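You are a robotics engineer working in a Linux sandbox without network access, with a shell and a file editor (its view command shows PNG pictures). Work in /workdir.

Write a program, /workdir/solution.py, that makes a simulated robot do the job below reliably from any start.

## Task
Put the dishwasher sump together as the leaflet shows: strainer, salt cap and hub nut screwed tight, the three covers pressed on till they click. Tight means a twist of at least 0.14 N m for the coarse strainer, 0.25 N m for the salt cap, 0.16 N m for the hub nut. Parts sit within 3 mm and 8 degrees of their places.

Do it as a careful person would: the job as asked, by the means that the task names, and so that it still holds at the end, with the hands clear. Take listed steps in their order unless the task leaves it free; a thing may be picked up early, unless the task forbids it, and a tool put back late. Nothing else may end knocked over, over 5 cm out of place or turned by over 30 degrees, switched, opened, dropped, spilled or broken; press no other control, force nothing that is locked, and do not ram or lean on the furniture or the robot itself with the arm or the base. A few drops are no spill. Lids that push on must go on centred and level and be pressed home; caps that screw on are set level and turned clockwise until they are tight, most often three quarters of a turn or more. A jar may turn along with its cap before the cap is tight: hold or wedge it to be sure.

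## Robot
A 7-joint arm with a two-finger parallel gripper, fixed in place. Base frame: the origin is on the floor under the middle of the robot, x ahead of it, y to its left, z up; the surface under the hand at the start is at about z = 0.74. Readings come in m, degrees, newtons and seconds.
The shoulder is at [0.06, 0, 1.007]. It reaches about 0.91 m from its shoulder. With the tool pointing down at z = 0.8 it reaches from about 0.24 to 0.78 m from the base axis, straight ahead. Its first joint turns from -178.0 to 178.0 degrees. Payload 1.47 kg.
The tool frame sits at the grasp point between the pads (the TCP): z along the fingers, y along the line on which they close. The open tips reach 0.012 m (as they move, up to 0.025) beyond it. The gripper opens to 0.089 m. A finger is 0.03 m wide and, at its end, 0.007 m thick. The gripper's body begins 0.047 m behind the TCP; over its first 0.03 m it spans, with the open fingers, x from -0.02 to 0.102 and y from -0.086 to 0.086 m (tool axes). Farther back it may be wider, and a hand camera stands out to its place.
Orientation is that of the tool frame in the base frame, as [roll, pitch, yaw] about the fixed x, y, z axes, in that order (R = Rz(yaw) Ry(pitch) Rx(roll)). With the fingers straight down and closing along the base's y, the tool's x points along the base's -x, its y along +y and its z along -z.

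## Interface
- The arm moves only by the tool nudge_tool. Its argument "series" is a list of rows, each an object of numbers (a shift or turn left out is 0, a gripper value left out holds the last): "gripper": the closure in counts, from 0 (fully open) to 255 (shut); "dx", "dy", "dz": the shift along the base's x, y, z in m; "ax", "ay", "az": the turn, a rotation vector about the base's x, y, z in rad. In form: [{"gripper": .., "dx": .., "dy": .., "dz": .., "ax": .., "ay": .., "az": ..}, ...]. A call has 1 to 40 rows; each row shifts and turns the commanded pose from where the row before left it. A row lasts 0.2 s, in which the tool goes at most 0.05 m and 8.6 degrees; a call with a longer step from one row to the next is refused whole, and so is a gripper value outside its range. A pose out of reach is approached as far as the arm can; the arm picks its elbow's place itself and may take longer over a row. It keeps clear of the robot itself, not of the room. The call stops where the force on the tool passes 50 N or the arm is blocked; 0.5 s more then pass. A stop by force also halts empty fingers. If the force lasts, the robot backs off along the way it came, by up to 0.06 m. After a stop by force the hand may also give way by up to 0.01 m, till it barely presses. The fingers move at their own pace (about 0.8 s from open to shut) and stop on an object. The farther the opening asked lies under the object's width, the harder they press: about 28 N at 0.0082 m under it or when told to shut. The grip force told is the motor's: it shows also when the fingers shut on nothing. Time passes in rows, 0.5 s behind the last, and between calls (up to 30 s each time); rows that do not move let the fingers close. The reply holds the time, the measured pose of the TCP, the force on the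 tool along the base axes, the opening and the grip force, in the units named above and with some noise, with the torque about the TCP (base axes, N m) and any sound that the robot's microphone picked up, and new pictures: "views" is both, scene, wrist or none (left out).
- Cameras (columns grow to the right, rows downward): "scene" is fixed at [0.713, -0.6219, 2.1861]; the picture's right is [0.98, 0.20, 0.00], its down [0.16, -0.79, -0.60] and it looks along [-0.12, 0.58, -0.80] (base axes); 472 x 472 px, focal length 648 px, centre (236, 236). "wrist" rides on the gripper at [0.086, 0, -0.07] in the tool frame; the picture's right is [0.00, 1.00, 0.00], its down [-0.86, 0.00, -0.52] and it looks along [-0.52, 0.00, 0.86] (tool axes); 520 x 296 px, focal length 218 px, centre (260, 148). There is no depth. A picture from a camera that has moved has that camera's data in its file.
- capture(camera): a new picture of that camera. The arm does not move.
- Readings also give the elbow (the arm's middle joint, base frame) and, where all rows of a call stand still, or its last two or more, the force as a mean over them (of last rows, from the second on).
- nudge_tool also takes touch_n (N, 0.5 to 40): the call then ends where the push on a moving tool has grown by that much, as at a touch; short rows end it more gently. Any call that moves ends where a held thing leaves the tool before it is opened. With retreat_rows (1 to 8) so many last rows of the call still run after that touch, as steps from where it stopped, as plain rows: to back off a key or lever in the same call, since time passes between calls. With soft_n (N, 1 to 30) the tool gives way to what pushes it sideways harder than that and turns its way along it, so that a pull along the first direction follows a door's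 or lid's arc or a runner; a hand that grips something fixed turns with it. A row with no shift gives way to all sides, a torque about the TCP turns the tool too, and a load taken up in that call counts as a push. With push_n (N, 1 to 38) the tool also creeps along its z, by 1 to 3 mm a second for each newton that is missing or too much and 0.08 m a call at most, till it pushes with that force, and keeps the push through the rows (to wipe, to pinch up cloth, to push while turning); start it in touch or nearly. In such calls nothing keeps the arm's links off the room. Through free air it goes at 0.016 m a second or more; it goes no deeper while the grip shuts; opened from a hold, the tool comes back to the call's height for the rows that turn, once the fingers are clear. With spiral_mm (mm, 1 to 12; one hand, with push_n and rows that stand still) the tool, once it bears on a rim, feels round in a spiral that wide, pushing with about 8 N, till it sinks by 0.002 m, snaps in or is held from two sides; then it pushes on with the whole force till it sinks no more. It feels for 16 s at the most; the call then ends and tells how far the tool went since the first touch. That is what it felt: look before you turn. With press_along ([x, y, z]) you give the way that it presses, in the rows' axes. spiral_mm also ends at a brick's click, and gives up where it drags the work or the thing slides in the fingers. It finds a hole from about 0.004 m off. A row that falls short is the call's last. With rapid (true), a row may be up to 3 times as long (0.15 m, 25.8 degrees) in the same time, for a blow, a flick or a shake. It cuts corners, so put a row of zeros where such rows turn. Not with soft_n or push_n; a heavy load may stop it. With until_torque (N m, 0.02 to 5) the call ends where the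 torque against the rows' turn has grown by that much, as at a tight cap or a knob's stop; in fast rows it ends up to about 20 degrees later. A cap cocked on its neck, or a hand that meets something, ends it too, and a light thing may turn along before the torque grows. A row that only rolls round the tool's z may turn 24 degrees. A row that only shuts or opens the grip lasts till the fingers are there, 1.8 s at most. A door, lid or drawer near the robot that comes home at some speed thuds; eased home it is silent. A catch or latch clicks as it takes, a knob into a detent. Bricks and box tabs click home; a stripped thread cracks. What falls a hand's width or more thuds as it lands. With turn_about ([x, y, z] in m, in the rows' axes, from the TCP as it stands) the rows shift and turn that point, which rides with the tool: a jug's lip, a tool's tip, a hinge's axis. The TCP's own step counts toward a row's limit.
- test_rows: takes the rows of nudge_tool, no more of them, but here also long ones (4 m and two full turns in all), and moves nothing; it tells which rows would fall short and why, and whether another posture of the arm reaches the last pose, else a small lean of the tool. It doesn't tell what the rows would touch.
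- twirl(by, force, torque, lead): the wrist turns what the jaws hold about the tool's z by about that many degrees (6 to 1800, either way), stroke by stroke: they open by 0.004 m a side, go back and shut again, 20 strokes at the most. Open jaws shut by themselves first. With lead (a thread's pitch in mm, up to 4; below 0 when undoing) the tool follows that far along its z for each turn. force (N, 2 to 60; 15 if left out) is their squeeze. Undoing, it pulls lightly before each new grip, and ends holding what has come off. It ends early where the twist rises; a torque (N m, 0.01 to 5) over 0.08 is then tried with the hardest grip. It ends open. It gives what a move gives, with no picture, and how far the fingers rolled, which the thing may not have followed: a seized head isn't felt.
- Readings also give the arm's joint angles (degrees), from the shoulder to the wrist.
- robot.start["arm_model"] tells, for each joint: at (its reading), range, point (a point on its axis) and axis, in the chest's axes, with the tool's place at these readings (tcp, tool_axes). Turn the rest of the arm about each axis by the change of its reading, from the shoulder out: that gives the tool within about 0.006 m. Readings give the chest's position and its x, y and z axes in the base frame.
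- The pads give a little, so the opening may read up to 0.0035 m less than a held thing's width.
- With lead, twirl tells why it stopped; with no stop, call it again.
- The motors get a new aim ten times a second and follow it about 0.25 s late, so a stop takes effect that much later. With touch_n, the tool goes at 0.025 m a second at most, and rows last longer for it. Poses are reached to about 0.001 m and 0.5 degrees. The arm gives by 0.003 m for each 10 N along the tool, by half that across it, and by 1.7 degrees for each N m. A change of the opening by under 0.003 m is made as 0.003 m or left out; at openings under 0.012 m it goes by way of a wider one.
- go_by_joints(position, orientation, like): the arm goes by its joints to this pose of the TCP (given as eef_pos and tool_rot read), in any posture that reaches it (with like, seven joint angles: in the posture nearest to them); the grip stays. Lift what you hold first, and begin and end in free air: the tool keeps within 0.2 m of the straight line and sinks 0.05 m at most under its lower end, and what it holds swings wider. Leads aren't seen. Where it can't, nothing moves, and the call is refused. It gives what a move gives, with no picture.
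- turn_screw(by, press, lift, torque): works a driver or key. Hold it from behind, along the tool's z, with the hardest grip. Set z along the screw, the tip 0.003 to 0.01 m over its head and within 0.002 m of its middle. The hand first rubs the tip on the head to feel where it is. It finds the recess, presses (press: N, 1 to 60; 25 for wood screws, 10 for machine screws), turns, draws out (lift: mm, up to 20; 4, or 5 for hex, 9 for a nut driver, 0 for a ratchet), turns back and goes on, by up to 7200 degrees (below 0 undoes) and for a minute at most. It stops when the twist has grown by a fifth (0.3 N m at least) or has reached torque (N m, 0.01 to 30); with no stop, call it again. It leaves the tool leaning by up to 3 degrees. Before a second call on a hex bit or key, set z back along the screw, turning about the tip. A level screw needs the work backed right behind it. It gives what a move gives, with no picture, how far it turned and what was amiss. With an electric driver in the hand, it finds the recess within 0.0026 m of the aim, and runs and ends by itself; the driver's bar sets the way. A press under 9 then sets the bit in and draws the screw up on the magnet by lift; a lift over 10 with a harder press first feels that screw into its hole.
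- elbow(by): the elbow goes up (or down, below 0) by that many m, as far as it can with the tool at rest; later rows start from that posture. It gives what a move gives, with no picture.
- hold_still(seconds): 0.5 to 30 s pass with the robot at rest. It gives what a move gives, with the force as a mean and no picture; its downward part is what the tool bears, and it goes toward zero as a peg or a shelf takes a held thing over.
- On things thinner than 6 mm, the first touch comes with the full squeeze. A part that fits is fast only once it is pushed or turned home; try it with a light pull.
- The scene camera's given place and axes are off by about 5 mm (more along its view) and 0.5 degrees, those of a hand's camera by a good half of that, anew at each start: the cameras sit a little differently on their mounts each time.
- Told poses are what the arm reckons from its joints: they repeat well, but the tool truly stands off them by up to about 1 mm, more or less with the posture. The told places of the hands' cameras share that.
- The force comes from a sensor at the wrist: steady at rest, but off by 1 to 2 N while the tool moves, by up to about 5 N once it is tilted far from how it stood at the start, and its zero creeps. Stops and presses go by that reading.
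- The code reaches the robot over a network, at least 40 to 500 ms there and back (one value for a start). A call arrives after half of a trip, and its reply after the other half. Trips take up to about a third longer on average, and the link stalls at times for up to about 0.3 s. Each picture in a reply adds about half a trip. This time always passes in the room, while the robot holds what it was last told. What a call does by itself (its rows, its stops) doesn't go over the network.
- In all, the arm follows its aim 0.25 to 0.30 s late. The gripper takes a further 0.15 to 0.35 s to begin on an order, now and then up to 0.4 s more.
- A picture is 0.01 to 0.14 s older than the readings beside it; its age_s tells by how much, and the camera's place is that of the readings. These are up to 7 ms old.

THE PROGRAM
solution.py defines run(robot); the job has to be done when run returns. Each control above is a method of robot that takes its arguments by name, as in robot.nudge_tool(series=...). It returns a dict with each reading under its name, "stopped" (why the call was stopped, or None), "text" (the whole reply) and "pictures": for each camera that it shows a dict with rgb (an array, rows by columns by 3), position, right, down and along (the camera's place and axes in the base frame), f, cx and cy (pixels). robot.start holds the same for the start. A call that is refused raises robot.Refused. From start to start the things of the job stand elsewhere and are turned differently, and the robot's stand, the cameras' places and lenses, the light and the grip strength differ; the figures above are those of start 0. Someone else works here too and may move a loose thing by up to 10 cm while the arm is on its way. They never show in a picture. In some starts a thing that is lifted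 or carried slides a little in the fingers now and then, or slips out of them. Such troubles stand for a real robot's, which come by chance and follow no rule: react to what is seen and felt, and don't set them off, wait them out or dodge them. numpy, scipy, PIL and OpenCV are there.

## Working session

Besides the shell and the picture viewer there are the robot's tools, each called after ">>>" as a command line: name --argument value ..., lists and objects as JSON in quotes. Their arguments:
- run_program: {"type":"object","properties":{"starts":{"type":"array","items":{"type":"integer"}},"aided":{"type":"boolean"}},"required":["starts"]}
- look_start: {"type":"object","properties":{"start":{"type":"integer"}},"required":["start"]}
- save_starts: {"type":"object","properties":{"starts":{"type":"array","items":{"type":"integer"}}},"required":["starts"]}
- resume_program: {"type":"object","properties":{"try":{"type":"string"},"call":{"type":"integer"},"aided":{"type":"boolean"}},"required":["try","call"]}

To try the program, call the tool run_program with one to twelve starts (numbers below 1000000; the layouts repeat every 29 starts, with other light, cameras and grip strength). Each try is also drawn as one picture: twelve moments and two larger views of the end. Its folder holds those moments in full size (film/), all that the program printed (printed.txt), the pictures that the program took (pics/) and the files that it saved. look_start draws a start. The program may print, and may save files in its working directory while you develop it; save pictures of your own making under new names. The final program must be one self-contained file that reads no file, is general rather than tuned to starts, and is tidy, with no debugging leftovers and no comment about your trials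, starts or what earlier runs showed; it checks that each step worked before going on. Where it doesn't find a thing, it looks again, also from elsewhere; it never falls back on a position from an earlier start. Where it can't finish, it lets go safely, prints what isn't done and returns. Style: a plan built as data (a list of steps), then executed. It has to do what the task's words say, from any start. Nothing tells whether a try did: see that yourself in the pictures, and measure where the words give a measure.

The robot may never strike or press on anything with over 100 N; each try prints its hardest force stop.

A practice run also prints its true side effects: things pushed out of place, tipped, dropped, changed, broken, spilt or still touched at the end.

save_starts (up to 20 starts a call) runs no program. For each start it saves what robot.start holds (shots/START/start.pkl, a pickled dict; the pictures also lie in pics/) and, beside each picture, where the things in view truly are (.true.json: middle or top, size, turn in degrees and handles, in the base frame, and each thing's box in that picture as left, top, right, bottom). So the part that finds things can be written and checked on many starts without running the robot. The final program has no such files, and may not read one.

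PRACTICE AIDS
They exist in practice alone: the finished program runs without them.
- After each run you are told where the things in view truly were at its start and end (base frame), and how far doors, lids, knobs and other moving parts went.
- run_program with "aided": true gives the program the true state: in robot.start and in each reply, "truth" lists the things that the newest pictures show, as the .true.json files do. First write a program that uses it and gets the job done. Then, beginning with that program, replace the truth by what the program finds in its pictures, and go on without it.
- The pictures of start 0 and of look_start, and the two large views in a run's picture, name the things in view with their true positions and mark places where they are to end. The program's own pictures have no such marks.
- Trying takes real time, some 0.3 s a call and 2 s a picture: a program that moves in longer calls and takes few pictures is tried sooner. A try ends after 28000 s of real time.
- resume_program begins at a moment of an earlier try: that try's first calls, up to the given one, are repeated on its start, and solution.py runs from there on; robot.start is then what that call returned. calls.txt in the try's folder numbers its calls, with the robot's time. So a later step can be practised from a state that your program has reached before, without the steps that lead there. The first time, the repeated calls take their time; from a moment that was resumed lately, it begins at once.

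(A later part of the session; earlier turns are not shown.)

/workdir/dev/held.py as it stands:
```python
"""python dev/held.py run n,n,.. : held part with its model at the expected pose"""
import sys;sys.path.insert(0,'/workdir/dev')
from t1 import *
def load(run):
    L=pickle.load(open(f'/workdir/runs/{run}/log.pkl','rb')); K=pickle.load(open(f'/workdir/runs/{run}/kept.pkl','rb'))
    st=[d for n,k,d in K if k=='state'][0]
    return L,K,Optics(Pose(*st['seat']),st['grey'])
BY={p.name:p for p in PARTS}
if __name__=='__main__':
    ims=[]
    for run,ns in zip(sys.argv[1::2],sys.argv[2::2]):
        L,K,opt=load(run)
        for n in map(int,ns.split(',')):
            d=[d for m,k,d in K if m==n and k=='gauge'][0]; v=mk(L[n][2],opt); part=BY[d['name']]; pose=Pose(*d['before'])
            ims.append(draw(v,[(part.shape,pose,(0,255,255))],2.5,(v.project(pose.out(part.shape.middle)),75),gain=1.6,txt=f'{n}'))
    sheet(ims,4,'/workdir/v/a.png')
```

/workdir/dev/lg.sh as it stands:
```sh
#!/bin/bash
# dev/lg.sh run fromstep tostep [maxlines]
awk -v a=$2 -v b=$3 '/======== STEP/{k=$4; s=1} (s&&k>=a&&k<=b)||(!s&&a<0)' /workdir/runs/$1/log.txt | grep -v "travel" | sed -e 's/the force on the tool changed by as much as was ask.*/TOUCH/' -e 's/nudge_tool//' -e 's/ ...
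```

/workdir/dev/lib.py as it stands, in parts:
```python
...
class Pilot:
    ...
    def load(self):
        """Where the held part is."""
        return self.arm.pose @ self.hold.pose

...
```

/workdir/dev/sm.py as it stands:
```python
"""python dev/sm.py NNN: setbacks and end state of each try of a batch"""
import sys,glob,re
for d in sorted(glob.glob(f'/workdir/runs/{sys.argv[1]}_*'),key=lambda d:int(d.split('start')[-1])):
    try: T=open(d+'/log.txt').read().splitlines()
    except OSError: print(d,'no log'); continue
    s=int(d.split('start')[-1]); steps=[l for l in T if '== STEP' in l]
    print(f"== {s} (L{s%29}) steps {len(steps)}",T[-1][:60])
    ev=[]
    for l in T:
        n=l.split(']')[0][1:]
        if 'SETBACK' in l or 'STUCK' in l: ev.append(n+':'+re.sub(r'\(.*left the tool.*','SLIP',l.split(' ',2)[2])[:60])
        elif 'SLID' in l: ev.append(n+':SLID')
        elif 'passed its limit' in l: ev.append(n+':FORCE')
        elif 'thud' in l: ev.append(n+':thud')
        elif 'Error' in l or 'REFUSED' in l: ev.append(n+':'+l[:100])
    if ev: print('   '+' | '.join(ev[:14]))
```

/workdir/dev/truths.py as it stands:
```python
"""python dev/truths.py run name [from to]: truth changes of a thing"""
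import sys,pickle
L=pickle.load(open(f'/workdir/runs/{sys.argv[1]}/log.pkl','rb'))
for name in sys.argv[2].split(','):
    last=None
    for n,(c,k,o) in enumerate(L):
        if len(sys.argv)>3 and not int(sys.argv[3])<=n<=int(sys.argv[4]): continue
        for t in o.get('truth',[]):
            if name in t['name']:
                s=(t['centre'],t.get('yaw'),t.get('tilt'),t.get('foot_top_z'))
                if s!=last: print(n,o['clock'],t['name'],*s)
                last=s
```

>>> run_program --starts '[204,207,211,214,215,220,221,225,227,228]' --aided true

```text
start 204: the program ran to its end; ended at 1038 s after 339 calls; force stops 0; side effects: none; picture: runs/052_start204/film.png
truly, at the start (base frame, m): dishwasher sump middle [0.614, 0.269, 0.811], turned -47.0 degrees; valve ball middle [0.46, 0.552, 0.762], turned -20.0 degrees; pump impeller middle [0.396, 0.259, 0.758], turned 139.0 degrees; mesh filter middle [0.468, 0.14, 0.759], turned -3.0 degrees; flood float middle [0.186, 0.406, 0.751], turned 32.0 degrees; salt cap seal middle [0.713, 0.014, 0.763], turned -48.0 degrees; bearing ring middle [0.768, -0.047, 0.763], turned -48.0 degrees; spray arm middle [0.838, -0.129, 0.761], turned 59.0 degrees; thrust washer middle [0.839, 0.016, 0.762], turned -48.0 degrees; valve cap middle [0.325, 0.501, 0.766], turned -45.0 degrees; pump cover middle [0.378, 0.448, 0.767], turned -45.0 degrees; coarse strainer middle [0.477, 0.438, 0.78], turned -138.0 degrees; float dome middle [0.235, 0.513, 0.76], turned -145.0 degrees; salt cap middle [0.908, 0.067, 0.763], turned 69.0 degrees; hub nut middle [0.857, 0.189, 0.762], turned -137.0 degrees; sump parts board middle [0.381, 0.445, 0.748], turned -45.0 degrees
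truly, at the end (base frame, m): dishwasher sump middle [0.614, 0.269, 0.811], turned -47.0 degrees; mesh filter middle [0.509, 0.309, 0.797], turned 9.0 degrees; flood float middle [0.725, 0.237, 0.789], turned -6.0 degrees; salt cap seal middle [0.645, 0.161, 0.78], turned -9.0 degrees; spray arm middle [0.639, 0.293, 0.856], turned -47.0 degrees; valve cap middle [0.59, 0.383, 0.792], turned -69.0 degrees; pump cover middle [0.571, 0.23, 0.794], turned -101.0 degrees; coarse strainer middle [0.509, 0.309, 0.807], turned -147.0 degrees; float dome middle [0.726, 0.236, 0.798], turned 162.0 degrees; salt cap middle [0.645, 0.162, 0.793], turned -68.0 degrees; hub nut middle [0.639, 0.293, 0.879], turned -125.0 degrees; sump leaflet middle [0.807, 0.465, 0.873], turned -39.0 degrees; sump parts board middle [0.381, 0.445, 0.748], turned -45.0 degrees; spray arm board middle [0.835, 0.026, 0.752], turned -49.0 degrees

start 207: the program ran to its end; ended at 945 s after 289 calls; force stops 0; side effects: none; picture: runs/052_start207/film.png
truly, at the start (base frame, m): dishwasher sump middle [0.512, 0.286, 0.811], turned -45.0 degrees; valve ball middle [0.218, 0.603, 0.75], turned -150.0 degrees; pump impeller middle [0.275, 0.228, 0.752], turned 51.0 degrees; mesh filter middle [0.335, 0.591, 0.771], turned 103.0 degrees; flood float middle [0.344, 0.249, 0.751], turned 28.0 degrees; salt cap seal middle [0.593, 0.028, 0.763], turned -43.0 degrees; bearing ring middle [0.654, -0.029, 0.763], turned -43.0 degrees; spray arm middle [0.84, -0.086, 0.756], turned -45.0 degrees; thrust washer middle [0.718, 0.041, 0.762], turned -43.0 degrees; valve cap middle [0.224, 0.535, 0.766], turned -43.0 degrees; pump cover middle [0.279, 0.484, 0.767], turned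 -43.0 degrees; coarse strainer middle [0.315, 0.377, 0.78], turned -48.0 degrees; float dome middle [0.127, 0.581, 0.76], turned -109.0 degrees; salt cap middle [0.683, 0.164, 0.763], turned 65.0 degrees; hub nut middle [0.494, 0.029, 0.75], turned 7.0 degrees; sump parts board middle [0.282, 0.48, 0.748], turned -43.0 degrees
truly, at the end (base frame, m): dishwasher sump middle [0.512, 0.285, 0.811], turned -45.0 degrees; mesh filter middle [0.407, 0.321, 0.797], turned 79.0 degrees; flood float middle [0.625, 0.256, 0.789], turned 12.0 degrees; salt cap seal middle [0.547, 0.179, 0.78], turned -82.0 degrees; spray arm middle [0.537, 0.31, 0.856], turned -45.0 degrees; valve cap middle [0.484, 0.398, 0.792], turned -73.0 degrees; pump cover middle [0.471, 0.244, 0.794], turned -103.0 degrees; coarse strainer middle [0.406, 0.321, 0.807], turned -54.0 degrees; float dome middle [0.625, 0.256, 0.798], turned -169.0 degrees; salt cap middle [0.547, 0.179, 0.793], turned -173.0 degrees; hub nut middle [0.537, 0.31, 0.879], turned 33.0 degrees; sump leaflet middle [0.745, 0.486, 0.873], turned -41.0 degrees; sump parts board middle [0.282, 0.48, 0.748], turned -43.0 degrees; spray arm board middle [0.715, 0.045, 0.752], turned -42.0 degrees

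start 211: the program ran to its end; ended at 1129 s after 378 calls; force stops 0; side effects: none; picture: runs/052_start211/film.png
truly, at the start (base frame, m): dishwasher sump middle [0.539, 0.391, 0.811], turned -42.0 degrees; valve ball middle [0.319, 0.467, 0.762], turned 8.0 degrees; pump impeller middle [0.381, 0.33, 0.752], turned 142.0 degrees; mesh filter middle [0.298, 0.376, 0.759], turned -50.0 degrees; flood float middle [0.417, 0.722, 0.758], turned -47.0 degrees; salt cap seal middle [0.634, 0.151, 0.763], turned -50.0 degrees; bearing ring middle [0.687, 0.088, 0.763], turned -50.0 degrees; spray arm middle [0.873, 0.081, 0.759], turned -107.0 degrees; thrust washer middle [0.76, 0.149, 0.762], turned -50.0 degrees; valve cap middle [0.257, 0.646, 0.766], turned -48.0 degrees; pump cover middle [0.308, 0.59, 0.767], turned -48.0 degrees; coarse strainer middle [0.359, 0.535, 0.78], turned -153.0 degrees; float dome middle [0.095, 0.601, 0.76], turned -164.0 degrees; salt cap middle [0.472, 0.187, 0.751], turned -38.0 degrees; hub nut middle [0.73, 0.232, 0.762], turned 165.0 degrees
truly, at the end (base frame, m): dishwasher sump middle [0.538, 0.387, 0.811], turned -43.0 degrees; mesh filter middle [0.431, 0.418, 0.797], turned -63.0 degrees; flood float middle [0.651, 0.363, 0.789], turned 59.0 degrees; spray arm middle [0.561, 0.412, 0.856], turned 137.0 degrees; valve cap middle [0.505, 0.499, 0.792], turned -76.0 degrees; pump cover middle [0.498, 0.344, 0.794], turned -113.0 degrees; coarse strainer middle [0.43, 0.418, 0.807], turned -165.0 degrees; float dome middle [0.652, 0.363, 0.798], turned 146.0 degrees; salt cap middle [0.577, 0.282, 0.793], turned -168.0 degrees; hub nut middle [0.561, 0.412, 0.879], turned 161.0 degrees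; sump leaflet middle [0.732, 0.6, 0.873], turned -49.0 degrees; sump parts board middle [0.311, 0.587, 0.748], turned -48.0 degrees; spray arm board middle [0.763, 0.159, 0.752], turned -52.0 degrees

start 214: the program ran to its end; ended at 972 s after 307 calls; force stops 0; side effects: none; picture: runs/052_start214/film.png
truly, at the start (base frame, m): dishwasher sump middle [0.472, 0.236, 0.811], turned -45.0 degrees; valve ball middle [0.26, 0.165, 0.75], turned 72.0 degrees; pump impeller middle [0.293, 0.535, 0.764], turned -57.0 degrees; mesh filter middle [0.066, 0.395, 0.766], turned -26.0 degrees; flood float middle [0.236, 0.63, 0.757], turned 153.0 degrees; salt cap seal middle [0.559, 0.005, 0.763], turned -53.0 degrees; bearing ring middle [0.609, -0.061, 0.763], turned -53.0 degrees; spray arm middle [0.752, -0.113, 0.757], turned 21.0 degrees; thrust washer middle [0.685, -0.004, 0.762], turned -53.0 degrees; valve cap middle [0.183, 0.501, 0.766], turned -45.0 degrees; pump cover middle [0.236, 0.448, 0.767], turned -45.0 degrees; coarse strainer middle [0.212, 0.226, 0.768], turned -138.0 degrees; float dome middle [0.34, 0.462, 0.772], turned 150.0 degrees; salt cap middle [0.67, 0.074, 0.763], turned -145.0 degrees; hub nut middle [0.727, 0.17, 0.762], turned -37.0 degrees; sump leaflet middle [0.7, 0.45, 0.873], turned -37.0 degrees
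truly, at the end (base frame, m): dishwasher sump middle [0.472, 0.235, 0.811], turned -45.0 degrees; mesh filter middle [0.367, 0.272, 0.797], turned -86.0 degrees; flood float middle [0.584, 0.206, 0.789], turned 93.0 degrees; salt cap seal middle [0.507, 0.13, 0.78], turned -26.0 degrees; spray arm middle [0.497, 0.26, 0.856], turned -45.0 degrees; valve cap middle [0.445, 0.348, 0.792], turned -76.0 degrees; pump cover middle [0.431, 0.194, 0.794], turned -105.0 degrees; coarse strainer middle [0.366, 0.271, 0.807], turned -145.0 degrees; float dome middle [0.585, 0.206, 0.798], turned 112.0 degrees; salt cap middle [0.506, 0.129, 0.793], turned -38.0 degrees; hub nut middle [0.497, 0.26, 0.879], turned -70.0 degrees; sump leaflet middle [0.7, 0.45, 0.873], turned -37.0 degrees; sump parts board middle [0.24, 0.445, 0.748], turned -45.0 degrees; spray arm board middle [0.68, 0.0, 0.752], turned -53.0 degrees

start 215: the program ran to its end; ended at 918 s after 312 calls; force stops 0; side effects: none; picture: runs/052_start215/film.png
truly, at the start (base frame, m): dishwasher sump middle [0.526, 0.358, 0.811], turned -44.0 degrees; valve ball middle [0.355, 0.508, 0.762], turned -27.0 degrees; pump impeller middle [0.238, 0.355, 0.752], turned 145.0 degrees; mesh filter middle [0.167, 0.69, 0.759], turned 106.0 degrees; flood float middle [0.144, 0.45, 0.751], turned -141.0 degrees; salt cap seal middle [0.61, 0.13, 0.763], turned -45.0 degrees; bearing ring middle [0.669, 0.072, 0.763], turned -45.0 degrees; spray arm middle [0.873, 0.067, 0.749], turned 48.0 degrees; thrust washer middle [0.736, 0.139, 0.762], turned -45.0 degrees; valve cap middle [0.219, 0.607, 0.766], turned -45.0 degrees; pump cover middle [0.272, 0.554, 0.767], turned -45.0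 degrees; coarse strainer middle [0.512, 0.651, 0.768], turned 28.0 degrees; float dome middle [0.274, 0.673, 0.772], turned -9.0 degrees; salt cap middle [0.626, -0.011, 0.751], turned 139.0 degrees; hub nut middle [0.46, 0.159, 0.75], turned 179.0 degrees; sump parts board middle [0.275, 0.551, 0.748], turned -45.0 degrees
truly, at the end (base frame, m): dishwasher sump middle [0.526, 0.358, 0.811], turned -45.0 degrees; mesh filter middle [0.419, 0.393, 0.797], turned 70.0 degrees; flood float middle [0.639, 0.33, 0.789], turned -162.0 degrees; salt cap seal middle [0.562, 0.253, 0.78], turned -147.0 degrees; spray arm middle [0.551, 0.383, 0.856], turned 136.0 degrees; valve cap middle [0.497, 0.471, 0.792], turned -75.0 degrees; pump cover middle [0.485, 0.317, 0.794], turned -103.0 degrees; coarse strainer middle [0.42, 0.393, 0.807], turned -125.0 degrees; float dome middle [0.639, 0.33, 0.798], turned -53.0 degrees; salt cap middle [0.562, 0.252, 0.793], turned -75.0 degrees; hub nut middle [0.551, 0.383, 0.879], turned -163.0 degrees; sump leaflet middle [0.741, 0.545, 0.873], turned -50.0 degrees; spray arm board middle [0.731, 0.148, 0.752], turned -46.0 degrees; sump parts board middle [0.275, 0.551, 0.748], turned -45.0 degrees

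start 220: the program ran to its end; ended at 1001 s after 349 calls; force stops 0; side effects: none; picture: runs/052_start220/film.png
truly, at the start (base frame, m): dishwasher sump middle [0.545, 0.26, 0.811], turned -45.0 degrees; valve ball middle [0.168, 0.349, 0.75], turned 19.0 degrees; pump impeller middle [0.296, 0.585, 0.764], turned 37.0 degrees; mesh filter middle [0.293, 0.283, 0.771], turned -152.0 degrees; flood float middle [0.444, 0.126, 0.751], turned 157.0 degrees; salt cap seal middle [0.639, 0.017, 0.763], turned -45.0 degrees; bearing ring middle [0.698, -0.042, 0.763], turned -45.0 degrees; spray arm middle [0.914, 0.02, 0.761], turned 122.0 degrees; thrust washer middle [0.765, 0.025, 0.762], turned -45.0 degrees; valve cap middle [0.254, 0.501, 0.766], turned -45.0 degrees; pump cover middle [0.307, 0.448, 0.767], turned -45.0 degrees; float dome middle [0.235, 0.328, 0.772], turned 42.0 degrees; salt cap middle [0.59, -0.064, 0.751], turned -50.0 degrees; hub nut middle [0.831, -0.122, 0.75], turned 19.0 degrees
truly, at the end (base frame, m): dishwasher sump middle [0.544, 0.259, 0.811], turned -45.0 degrees; mesh filter middle [0.438, 0.295, 0.797], turned -171.0 degrees; flood float middle [0.657, 0.23, 0.789], turned 165.0 degrees; salt cap seal middle [0.579, 0.154, 0.78], turned -17.0 degrees; spray arm middle [0.568, 0.284, 0.856], turned 135.0 degrees; valve cap middle [0.516, 0.372, 0.792], turned -75.0 degrees; pump cover middle [0.502, 0.218, 0.794], turned -99.0 degrees; coarse strainer middle [0.438, 0.295, 0.807], turned -142.0 degrees; float dome middle [0.657, 0.23, 0.798], turned -34.0 degrees; salt cap middle [0.579, 0.153, 0.793], turned 81.0 degrees; hub nut middle [0.569, 0.284, 0.879], turned 58.0 degrees; sump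 leaflet middle [0.741, 0.451, 0.873], turned -40.0 degrees; sump parts board middle [0.31, 0.445, 0.748], turned -45.0 degrees; spray arm board middle [0.759, 0.028, 0.752], turned -44.0 degrees
spray arm: it is not home

start 221: the program ran to its end; ended at 962 s after 322 calls; force stops 0; side effects: none; picture: runs/052_start221/film.png
truly, at the start (base frame, m): dishwasher sump middle [0.548, 0.338, 0.811], turned -45.0 degrees; valve ball middle [0.364, 0.414, 0.762], turned -11.0 degrees; pump impeller middle [0.375, 0.269, 0.752], turned 159.0 degrees; mesh filter middle [0.288, 0.693, 0.765], turned 104.0 degrees; flood float middle [0.13, 0.51, 0.758], turned -130.0 degrees; salt cap seal middle [0.63, 0.093, 0.763], turned -45.0 degrees; bearing ring middle [0.689, 0.034, 0.763], turned -45.0 degrees; spray arm middle [0.799, 0.003, 0.761], turned 47.0 degrees; thrust washer middle [0.756, 0.101, 0.762], turned -45.0 degrees; valve cap middle [0.265, 0.584, 0.766], turned -46.0 degrees; pump cover middle [0.317, 0.53, 0.767], turned -46.0 degrees; coarse strainer middle [0.353, 0.211, 0.763], turned -168.0 degrees; float dome middle [0.165, 0.446, 0.76], turned -146.0 degrees; salt cap middle [0.479, 0.142, 0.751], turned 22.0 degrees; hub nut middle [0.823, 0.203, 0.762], turned -28.0 degrees; sump parts board middle [0.321, 0.526, 0.748], turned -46.0 degrees
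truly, at the end (base frame, m): dishwasher sump middle [0.547, 0.337, 0.811], turned -45.0 degrees; mesh filter middle [0.441, 0.372, 0.797], turned 73.0 degrees; flood float middle [0.66, 0.308, 0.789], turned -136.0 degrees; salt cap seal middle [0.583, 0.231, 0.78], turned -1.0 degrees; spray arm middle [0.572, 0.362, 0.856], turned -45.0 degrees; valve cap middle [0.518, 0.45, 0.792], turned -76.0 degrees; pump cover middle [0.506, 0.296, 0.794], turned -101.0 degrees; coarse strainer middle [0.44, 0.372, 0.807], turned 137.0 degrees; float dome middle [0.66, 0.309, 0.798], turned 169.0 degrees; salt cap middle [0.582, 0.231, 0.793], turned -111.0 degrees; hub nut middle [0.571, 0.362, 0.879], turned 5.0 degrees; sump leaflet middle [0.757, 0.528, 0.873], turned -43.0 degrees; sump parts board middle [0.321, 0.526, 0.748], turned -46.0 degrees; spray arm board middle [0.751, 0.108, 0.752], turned -46.0 degrees

start 225: the program ran to its end; ended at 942 s after 323 calls; force stops 0; side effects: none; picture: runs/052_start225/film.png
truly, at the start (base frame, m): dishwasher sump middle [0.519, 0.422, 0.811], turned -48.0 degrees; pump impeller middle [0.297, 0.414, 0.752], turned -164.0 degrees; mesh filter middle [0.239, 0.787, 0.765], turned 72.0 degrees; flood float middle [0.175, 0.545, 0.763], turned 38.0 degrees; salt cap seal middle [0.603, 0.194, 0.763], turned -46.0 degrees; bearing ring middle [0.661, 0.134, 0.763], turned -46.0 degrees; spray arm middle [0.882, 0.119, 0.749], turned -118.0 degrees; thrust washer middle [0.729, 0.2, 0.762], turned -46.0 degrees; valve cap middle [0.219, 0.678, 0.766], turned -45.0 degrees; pump cover middle [0.272, 0.625, 0.767], turned -45.0 degrees; coarse strainer middle [0.375, 0.635, 0.78], turned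 -125.0 degrees; float dome middle [0.053, 0.627, 0.76], turned 83.0 degrees; salt cap middle [0.457, 0.235, 0.751], turned -149.0 degrees; hub nut middle [0.818, 0.332, 0.756], turned 165.0 degrees
truly, at the end (base frame, m): dishwasher sump middle [0.519, 0.421, 0.811], turned -48.0 degrees; mesh filter middle [0.416, 0.462, 0.797], turned 46.0 degrees; flood float middle [0.63, 0.386, 0.789], turned -1.0 degrees; salt cap seal middle [0.55, 0.313, 0.78], turned -3.0 degrees; spray arm middle [0.545, 0.444, 0.856], turned -48.0 degrees; valve cap middle [0.497, 0.535, 0.792], turned -71.0 degrees; pump cover middle [0.476, 0.382, 0.794], turned -61.0 degrees; coarse strainer middle [0.415, 0.462, 0.807], turned -134.0 degrees; float dome middle [0.631, 0.386, 0.798], turned 27.0 degrees; salt cap middle [0.549, 0.313, 0.793], turned 79.0 degrees; hub nut middle [0.545, 0.444, 0.879], turned -176.0 degrees; sump leaflet middle [0.692, 0.626, 0.873], turned -48.0 degrees; spray arm board middle [0.725, 0.21, 0.752], turned -47.0 degrees; sump parts board middle [0.275, 0.622, 0.748], turned -45.0 degrees

start 227: the program ran to its end; ended at 1112 s after 334 calls; force stops 0; side effects: none; picture: runs/052_start227/film.png
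truly, at the start (base frame, m): dishwasher sump middle [0.516, 0.298, 0.811], turned -50.0 degrees; valve ball middle [0.307, 0.653, 0.762], turned -69.0 degrees; pump impeller middle [0.416, 0.536, 0.764], turned -162.0 degrees; mesh filter middle [0.406, 0.153, 0.759], turned -147.0 degrees; flood float middle [0.189, 0.31, 0.751], turned -54.0 degrees; salt cap seal middle [0.626, 0.059, 0.763], turned -47.0 degrees; bearing ring middle [0.682, -0.002, 0.763], turned -47.0 degrees; spray arm middle [0.892, -0.013, 0.757], turned 87.0 degrees; thrust washer middle [0.752, 0.062, 0.762], turned -47.0 degrees; valve cap middle [0.222, 0.549, 0.766], turned -44.0 degrees; pump cover middle [0.276, 0.497, 0.767], turned -44.0 degrees; coarse strainer middle [0.127, 0.548, 0.768], turned -129.0 degrees; float dome middle [0.317, 0.424, 0.772], turned 53.0 degrees; salt cap middle [0.794, 0.175, 0.763], turned 79.0 degrees; hub nut middle [0.642, -0.095, 0.75], turned 132.0 degrees; sump parts board middle [0.279, 0.494, 0.748], turned -44.0 degrees
truly, at the end (base frame, m): dishwasher sump middle [0.516, 0.298, 0.811], turned -50.0 degrees; mesh filter middle [0.414, 0.344, 0.797], turned -121.0 degrees; flood float middle [0.626, 0.259, 0.789], turned -97.0 degrees; salt cap seal middle [0.541, 0.19, 0.78], turned -31.0 degrees; spray arm middle [0.543, 0.321, 0.856], turned 128.0 degrees; valve cap middle [0.498, 0.414, 0.792], turned -80.0 degrees; pump cover middle [0.471, 0.261, 0.794], turned -108.0 degrees; coarse strainer middle [0.414, 0.344, 0.807], turned -162.0 degrees; float dome middle [0.626, 0.26, 0.798], turned 17.0 degrees; salt cap middle [0.541, 0.19, 0.793], turned -150.0 degrees; hub nut middle [0.543, 0.321, 0.879], turned 175.0 degrees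; sump leaflet middle [0.713, 0.489, 0.873], turned -45.0 degrees; sump parts board middle [0.279, 0.494, 0.748], turned -44.0 degrees; spray arm board middle [0.747, 0.065, 0.752], turned -46.0 degrees

start 228: the program ran to its end; ended at 1003 s after 332 calls; force stops 0; side effects: none; picture: runs/052_start228/film.png
truly, at the start (base frame, m): dishwasher sump middle [0.514, 0.288, 0.811], turned -51.0 degrees; pump impeller middle [0.185, 0.378, 0.76], turned 105.0 degrees; mesh filter middle [0.249, 0.296, 0.765], turned -174.0 degrees; flood float middle [0.313, 0.412, 0.763], turned -133.0 degrees; salt cap seal middle [0.604, 0.052, 0.763], turned -45.0 degrees; bearing ring middle [0.663, -0.006, 0.763], turned -45.0 degrees; spray arm middle [0.784, 0.006, 0.761], turned 45.0 degrees; thrust washer middle [0.73, 0.061, 0.762], turned -45.0 degrees; valve cap middle [0.229, 0.548, 0.766], turned -46.0 degrees; pump cover middle [0.281, 0.494, 0.767], turned -46.0 degrees; coarse strainer middle [0.383, 0.529, 0.78], turned -41.0 degrees; float dome middle [0.252, 0.661, 0.766], turned -1.0 degrees; salt cap middle [0.382, 0.15, 0.751], turned -43.0 degrees; hub nut middle [0.84, -0.033, 0.75], turned -107.0 degrees; sump parts board middle [0.284, 0.49, 0.748], turned -46.0 degrees
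truly, at the end (base frame, m): dishwasher sump middle [0.512, 0.287, 0.811], turned -52.0 degrees; mesh filter middle [0.412, 0.334, 0.797], turned 169.0 degrees; flood float middle [0.621, 0.245, 0.789], turned -168.0 degrees; salt cap seal middle [0.536, 0.176, 0.78], turned 2.0 degrees; spray arm middle [0.54, 0.308, 0.856], turned 129.0 degrees; valve cap middle [0.497, 0.402, 0.792], turned -83.0 degrees; pump cover middle [0.467, 0.251, 0.794], turned -107.0 degrees; coarse strainer middle [0.411, 0.334, 0.807], turned -55.0 degrees; float dome middle [0.622, 0.245, 0.798], turned -54.0 degrees; salt cap middle [0.535, 0.177, 0.793], turned 174.0 degrees; hub nut middle [0.54, 0.308, 0.879], turned -45.0 degrees; sump leaflet middle [0.731, 0.472, 0.873], turned -38.0 degrees; spray arm board middle [0.732, 0.068, 0.752], turned -45.0 degrees; sump parts board middle [0.285, 0.49, 0.748], turned -46.0 degrees
```

```bash
cd /workdir; python dev/sm.py 052 | sed -e 's/[0-9]*:\[[0-9]*\] *REFUSED go_by_joints it found no way there; nothing moved/R/g'; python dev/verify.py 052 | awk -F'|' '{print}' | tr '|' '\n' | awk '{split($NF,a,"/"); if (a[1]>2 || (a[3]>3 && $0!~/ball/)) print}'
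```

```text
== 204 (L1) steps 14 [338] wall 1394.69 cpu 65.71 MB 279.64 pics 91
   R
== 207 (L4) steps 14 [289] wall 1307.68 cpu 69.83 MB 278.14 pics 76
   101:SLID
== 211 (L8) steps 14 [378] wall 1584.48 cpu 103.88 MB 283.89 pics 104
   215:SLID
== 214 (L11) steps 14 [307] wall 1401.74 cpu 71.43 MB 276.51 pics 82
== 215 (L12) steps 14 [311] wall 1282.62 cpu 76.63 MB 266.77 pics 84
   R
== 220 (L17) steps 14 [349] wall 1399.91 cpu 74.50 MB 270.12 pics 98
   109:SLID | 285:spray arm it is not home
== 221 (L18) steps 14 [321] wall 1363.63 cpu 68.00 MB 278.47 pics 85
   R
== 225 (L22) steps 14 [323] wall 1359.85 cpu 72.75 MB 283.96 pics 87
   195:SLID | 300:SLID
== 227 (L24) steps 14 [334] wall 1420.51 cpu 66.30 MB 289.44 pics 92
   206:SLID
== 228 (L25) steps 14 [332] wall 1356.60 cpu 67.79 MB 288.16 pics 93
   103:SLID | 214:SLID
 flood fl 1.1/789/180 
 seal 2.3/780/0 
```

```bash
cd /workdir && python dev/verify.py 052 | grep -o "^...\|flood fl [^ ]*" | paste - - ; python dev/truths.py 052_start211 "flood float" | cut -c1-100; dev/lg.sh 052_start211 1 1 60 | cut -c1-150; cat dev/crop.py
```

```text
204	flood fl 1.1/789/0
207	flood fl 0.7/789/0
211	flood fl 1.1/789/180
214	flood fl 1.3/789/0
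215	flood fl 0.3/789/0
220	flood fl 0.7/789/0
221	flood fl 0.7/789/0
225	flood fl 1.0/789/0
227	flood fl 1.0/789/0
228	flood fl 0.2/789/0
0 0.0 flood float [0.417, 0.722, 0.758] -47.0 90 [0.736, 0.779]
48 140.7 flood float [0.418, 0.722, 0.758] -46.0 90 [0.736, 0.779]
49 142.9 flood float [0.418, 0.722, 0.774] -46.0 90 [0.753, 0.795]
50 144.8 flood float [0.418, 0.721, 0.894] -46.0 90 [0.873, 0.916]
51 149.0 flood float [0.241, 0.52, 0.895] 116.0 90 [0.874, 0.916]
52 150.7 flood float [0.241, 0.519, 0.795] 115.0 90 [0.774, 0.816]
53 154.6 flood float [0.241, 0.519, 0.77] 115.0 90 [0.749, 0.791]
54 156.5 flood float [0.241, 0.519, 0.77] 115.0 90 [0.748, 0.791]
67 205.1 flood float [0.241, 0.518, 0.77] 111.0 91 [0.749, 0.791]
68 207.2 flood float [0.241, 0.519, 0.785] 111.0 91 [0.765, 0.806]
69 209.7 flood float [0.242, 0.518, 0.936] 111.0 91 [0.915, 0.957]
70 213.7 flood float [0.239, 0.521, 0.937] 93.0 179 [0.925, 0.948]
71 215.5 flood float [0.238, 0.521, 0.787] 93.0 179 [0.776, 0.799]
72 219.4 flood float [0.239, 0.521, 0.763] 93.0 180 [0.752, 0.774]
73 221.3 flood float [0.238, 0.52, 0.763] 93.0 180 [0.752, 0.774]
86 248.4 flood float [0.239, 0.52, 0.763] 93.0 179 [0.752, 0.774]
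87 250.6 flood float [0.239, 0.519, 0.779] 93.0 179 [0.768, 0.79]
88 252.6 flood float [0.24, 0.52, 0.918] 93.0 179 [0.907, 0.929]
89 254.5 flood float [0.641, 0.359, 0.918] 58.0 179 [0.907, 0.929]
90 255.9 flood float [0.653, 0.368, 0.835] 58.0 179 [0.824, 0.846]
91 257.7 flood float [0.653, 0.367, 0.824] 58.0 179 [0.813, 0.835]
92 260.0 flood float [0.653, 0.367, 0.813] 58.0 179 [0.802, 0.825]
93 278.8 flood float [0.652, 0.366, 0.789] 59.0 180 [0.778, 0.8]
124 354.1 flood float [0.651, 0.365, 0.789] 59.0 180 [0.778, 0.8]
258 670.1 flood float [0.651, 0.364, 0.789] 59.0 180 [0.778, 0.8]
373 1119.8 flood float [0.651, 0.363, 0.789] 59.0 180 [0.778, 0.8]
[42] ======== STEP 1 flood float clock 123.40
[42] plan flood float lean 31.22 [-9.5 -0. 12.8] 0.04 50.00
[45] close look flood float 0.83 [-0.3 -1.3 1.6] 89.33 88.78
[48] gripped [-0. -0.3 -0.] 35.50 36.00 27.60 [-0.2 0.4 0.6]
[48] gauge flood float 0.78 [1.1 0.4 -0.1] [0. -0.9 -2.] 
[49] lifted True [0.1 0.1 0.]
[53] {'touch_n': 4} -> [249.7 522.5 785.8] F [0.0, -1.0, -0.4] Tz -0.06 w 35.50 28.20 [] row 16: TOUCH
[61] board 1.49 1.66 [-0.1 1.4 -0.] 0.09
[61] seen flood float 0.60 [233.8 513.7 768.6] 88.32
[61] plan flood float lean 22.08 [-18.2 -0. 27.5] 0.11 50.00
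[64] close look flood float 0.82 [-0.1 -0.3 1.8] 90.35 88.32
[67] gripped [-0.1 -0.2 0.5] 35.50 36.00 28.00 [0.1 -0.4 -0.1]
[67] gauge flood float 0.80 [-0.3 -0.1 0.1] [0. 0.6 2.3] 
[68] lifted True [0.1 -0.2 -0.4]
[72] {'touch_n': 4} -> [234.2 502.5 781.6] F [-0.5, 0.8, -1.0] Tz -0.08 w 35.50 27.50 [] row 16: TOUCH
[80] board 1.59 1.61 [0.1 0.2 -0.] 0.18
[80] seen flood float 0.69 [240.9 520.1 752.2] 0.00
[80] plan flood float lean 0.00 [-0. 0. 32.8] 0.00 50.00
[83] close look flood float 0.88 [-0.1 -0.5 -0.2] 0.00 0.00
[86] gripped [-0.2 0.5 -0.1] 36.00 36.00 27.90 [0.5 -0.2 0.7]
[86] gauge flood float 0.49 [-0.3 0.3 0.] [0. 0.4 -0.] 
[87] lifted True [-0.3 -0.4 -0.2]
[90] gauge flood float 0.72 [0.1 0.3 0.7] [0. 0.2 -0.] 
[90] sump now 0.72 [-0.2 -1.5 0.] 0.04
[92] {'touch_n': 4} -> [654.2 366. 835.4] F [0.1, 0.4, 0.4] Tz 0.02 w 36.00 27.60 [] row 8: TOUCH
[92] down flood float 23.70 [-0.1 -0.] [0.1 0.4 0.4]
[93] {'push_n': 8, 'spiral_mm': 3} -> [653.2 365.5 810.1] F [-0.03, -1.48, 7.36] Tz 0.07 w 36.00 28.10 ['the tool went since the first touch: [-0.0012
[94] {'touch_n': 4} -> [653.4 365.4 810.1] F [-0.2, 0.4, 1.1] Tz 0.02 w 36.00 28.00 [] row 2: TOUCH
[94] down flood float -1.60 [-0.8 -0.7] [-0.2 0.4 1.1]
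[97] sump now 0.83 [-0.9 -1.2 0.] -0.50
[97] ON SEAT flood float 0.76 0.75 [0.2 1. -0.8] 1.02
"""python dev/crop.py run name n,n .. : crops around the true place of a part"""
import sys;sys.path.insert(0,'/workdir/dev')
from held import *
ims=[]
a=sys.argv[1:]
for run,name,ns in zip(a[0::3],a[1::3],a[2::3]):
    L=pickle.load(open(f'/workdir/runs/{run}/log.pkl','rb')); opt=Optics()
    for n in map(int,ns.split(',')):
        while 'wrist' not in L[n][2].get('pictures',{}): n+=1
        T=[t for m in [*range(n,-1,-1)] for t in L[m][2].get('truth',[]) if t['name']==name]
        v=mk(L[n][2],opt); ims.append(draw(v,[],2.6,(v.project(np.array(T[0]['centre'])),60),gain=1.6,txt=f'{n} T{T[0]["tilt"]}'))
sheet(ims,4,'/workdir/v/a.png')
```

```bash
cd /workdir && grep -n "close look flood float" runs/052_start2{07,14}/log.txt | cut -c1-120; python - <<'E'
import pickle
L=pickle.load(open('/workdir/runs/052_start211/log.pkl','rb'))
for t in L[0][2]['truth']:
    if 'float' in t['name'] or 'mesh' in t['name']: print(t)
E
n=$(grep "close look flood float" runs/052_start207/log.txt | head -1 | sed 's/\[\([0-9]*\)\].*/\1/'); python dev/crop.py 052_start211 "flood float" 45,64,83,86,90,97 052_start207 "flood float" $n,$((n+3))
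```

```text
runs/052_start207/log.txt:46:[44] close look flood float 0.88 [-0.2  0.4  0.1] 0.00 0.00
runs/052_start214/log.txt:46:[45] close look flood float 0.85 [-0.3 -1.2  0.8] 26.28 24.97
{'name': 'mesh filter', 'centre': [0.298, 0.376, 0.759], 'size': [0.05, 0.05, 0.038], 'yaw': -50.0, 'tilt': 0, 'foot_top_z': [0.74, 0.778]}
{'name': 'flood float', 'centre': [0.417, 0.722, 0.758], 'size': [0.036, 0.036, 0.022], 'yaw': -47.0, 'tilt': 90, 'foot_top_z': [0.736, 0.779]}
{'name': 'float dome', 'centre': [0.095, 0.601, 0.76], 'size': [0.053, 0.053, 0.04], 'yaw': -164.0, 'tilt': 0, 'foot_top_z': [0.74, 0.78]}
```

View /workdir/v/a.png

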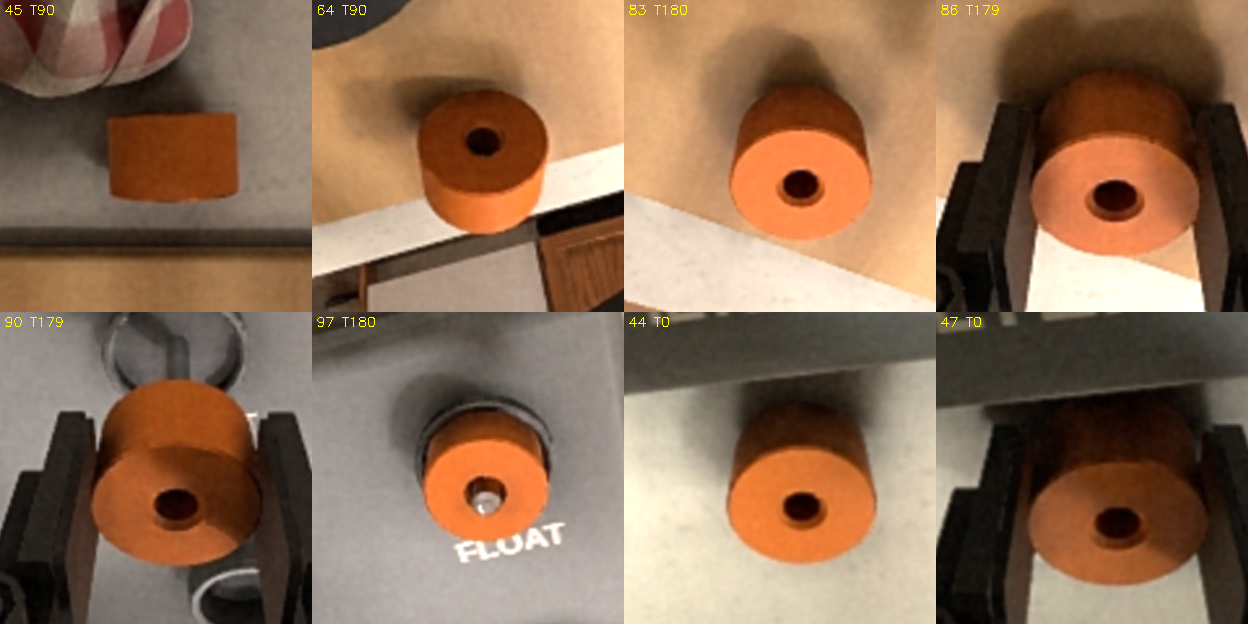

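```bash
cd /workdir && dev/lg.sh 052_start220 11 11 70 | grep -v "board" | cut -c1-170; python dev/truths.py 052_start220 "spray arm" 270 310 | grep -v board | cut -c1-100
```

```text
[245] ======== STEP 11 spray arm clock 615.50
[245] plan spray arm lean 45.00 [19.6 18.1 63.5] 4.51 74.40
[248] close look spray arm 0.71 [-0.8 0.4 -0.] 0.00 0.00
[251] gripped [-0.2 0. -0.4] 30.00 30.40 27.90 [-0.3 -1.4 2.8]
[252] lifted True [-0. 0.2 -0.8]
[256] {'touch_n': 4} -> [334.8 359.1 782.7] F [-0.1, -1.4, 1.5] Tz 0.09 w 30.00 27.60 [] row 16: TOUCH
[262] elbow {'by': 0.3} -> [306.5 331.2 980.1] F [0.1, -1.3, 0.7] Tz 0.10 w 88.30 0.10 ['out of reach, approached as far as the arm can: row 1'] 
[266] seen spray arm 0.73 [379.1 401.4 752.] 0.00
[266] plan spray arm lean 0.00 [-0. 0. 28.4] 0.01 88.00
[269] close look spray arm 0.65 [-0.2 0.1 0.] 0.00 0.00
[272] gripped [-0.4 0.1 0.3] 44.00 44.00 27.10 [0.3 0. 0.6]
[272] gauge spray arm 0.65 [0.9 -0.5 0.3] [-0. 0.8 -0.4] 
[273] lifted True [-0. 0. -0.8]
[276] gauge spray arm 0.34 [-0. 0.2 0.9] [0. -0.7 -0.4] 
[276] sump now 0.84 [-0.1 -0.2 0.] -0.02
[278] down spray arm 70.13 [0.6 0.4] [3.4 1.2 0.6]
[281] sump now 0.81 [0.3 0.3 -0.] 0.00
[281] ON SEAT spray arm 0.77 0.77 [0.5 -0.9 69.2] 1.01
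[285] ON SEAT spray arm 0.59 0.58 [0.1 -0.8 68.3] 1.49
[285] SETBACK spray arm it is not home
[288] sump now 0.82 [0.2 0. -0.] 0.02
[288] ON SEAT spray arm 0.62 0.55 [0.3 -0.2 67.7] 1.18
[292] ON SEAT spray arm 0.59 0.59 [-0.2 -0.4 68.5] 0.29
[292] plan spray arm lean 0.29 [-0. -0. 31.4] 0.57 88.00
[295] close look spray arm 0.74 [0.3 -0.5 0.4] 0.51 0.29
[298] gripped [0.3 0.4 0.4] 44.00 44.00 27.40 [1.5 1.2 0.5]
[298] gauge spray arm 0.66 [-0.1 0.8 0.1] [0. 0.6 0.] 
[299] lifted True [2.7 2.6 -1.8]
[302] gauge spray arm 0.70 [0.2 0.1 0.6] [0. 0.6 -0.2] 
[302] sump now 0.83 [-0.2 -0.3 -0.] -0.05
[304] down spray arm 70.01 [0.2 -0.1] [0.5 0.1 -0.2]
[307] sump now 0.79 [-0.4 -0.1 -0.] 0.07
[307] ON SEAT spray arm 0.77 0.77 [0.6 -0.1 69.4] 0.75
270 669.9 spray arm [0.381, 0.402, 0.761] -138.0 0 [0.752, 0.77]
273 677.0 spray arm [0.38, 0.402, 0.777] -138.0 0 [0.768, 0.786]
274 678.9 spray arm [0.381, 0.402, 0.921] -138.0 0 [0.912, 0.93]
275 681.0 spray arm [0.568, 0.283, 0.919] 138.0 1 [0.908, 0.93]
276 682.2 spray arm [0.567, 0.283, 0.906] 138.0 1 [0.894, 0.917]
277 684.0 spray arm [0.567, 0.282, 0.895] 138.0 0 [0.885, 0.904]
278 689.0 spray arm [0.568, 0.283, 0.857] 138.0 0 [0.847, 0.866]
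279 690.6 spray arm [0.568, 0.283, 0.856] 140.0 0 [0.847, 0.865]
289 708.5 spray arm [0.568, 0.283, 0.856] 140.0 0 [0.847, 0.865]
298 729.2 spray arm [0.568, 0.283, 0.856] 141.0 0 [0.847, 0.865]
299 731.3 spray arm [0.568, 0.283, 0.871] 141.0 0 [0.862, 0.88]
300 732.8 spray arm [0.567, 0.282, 0.917] 141.0 0 [0.908, 0.926]
301 733.7 spray arm [0.568, 0.284, 0.917] 135.0 1 [0.906, 0.927]
302 734.9 spray arm [0.568, 0.284, 0.907] 135.0 1 [0.897, 0.918]
303 736.7 spray arm [0.568, 0.284, 0.896] 135.0 1 [0.885, 0.908]
304 741.7 spray arm [0.568, 0.284, 0.858] 135.0 1 [0.846, 0.869]
305 743.3 spray arm [0.568, 0.284, 0.856] 135.0 0 [0.847, 0.865]
309 759.1 spray arm [0.568, 0.284, 0.856] 135.0 0 [0.847, 0.865]
310 760.9 spray arm [0.568, 0.284, 0.856] 135.0 0 [0.847, 0.865]
```

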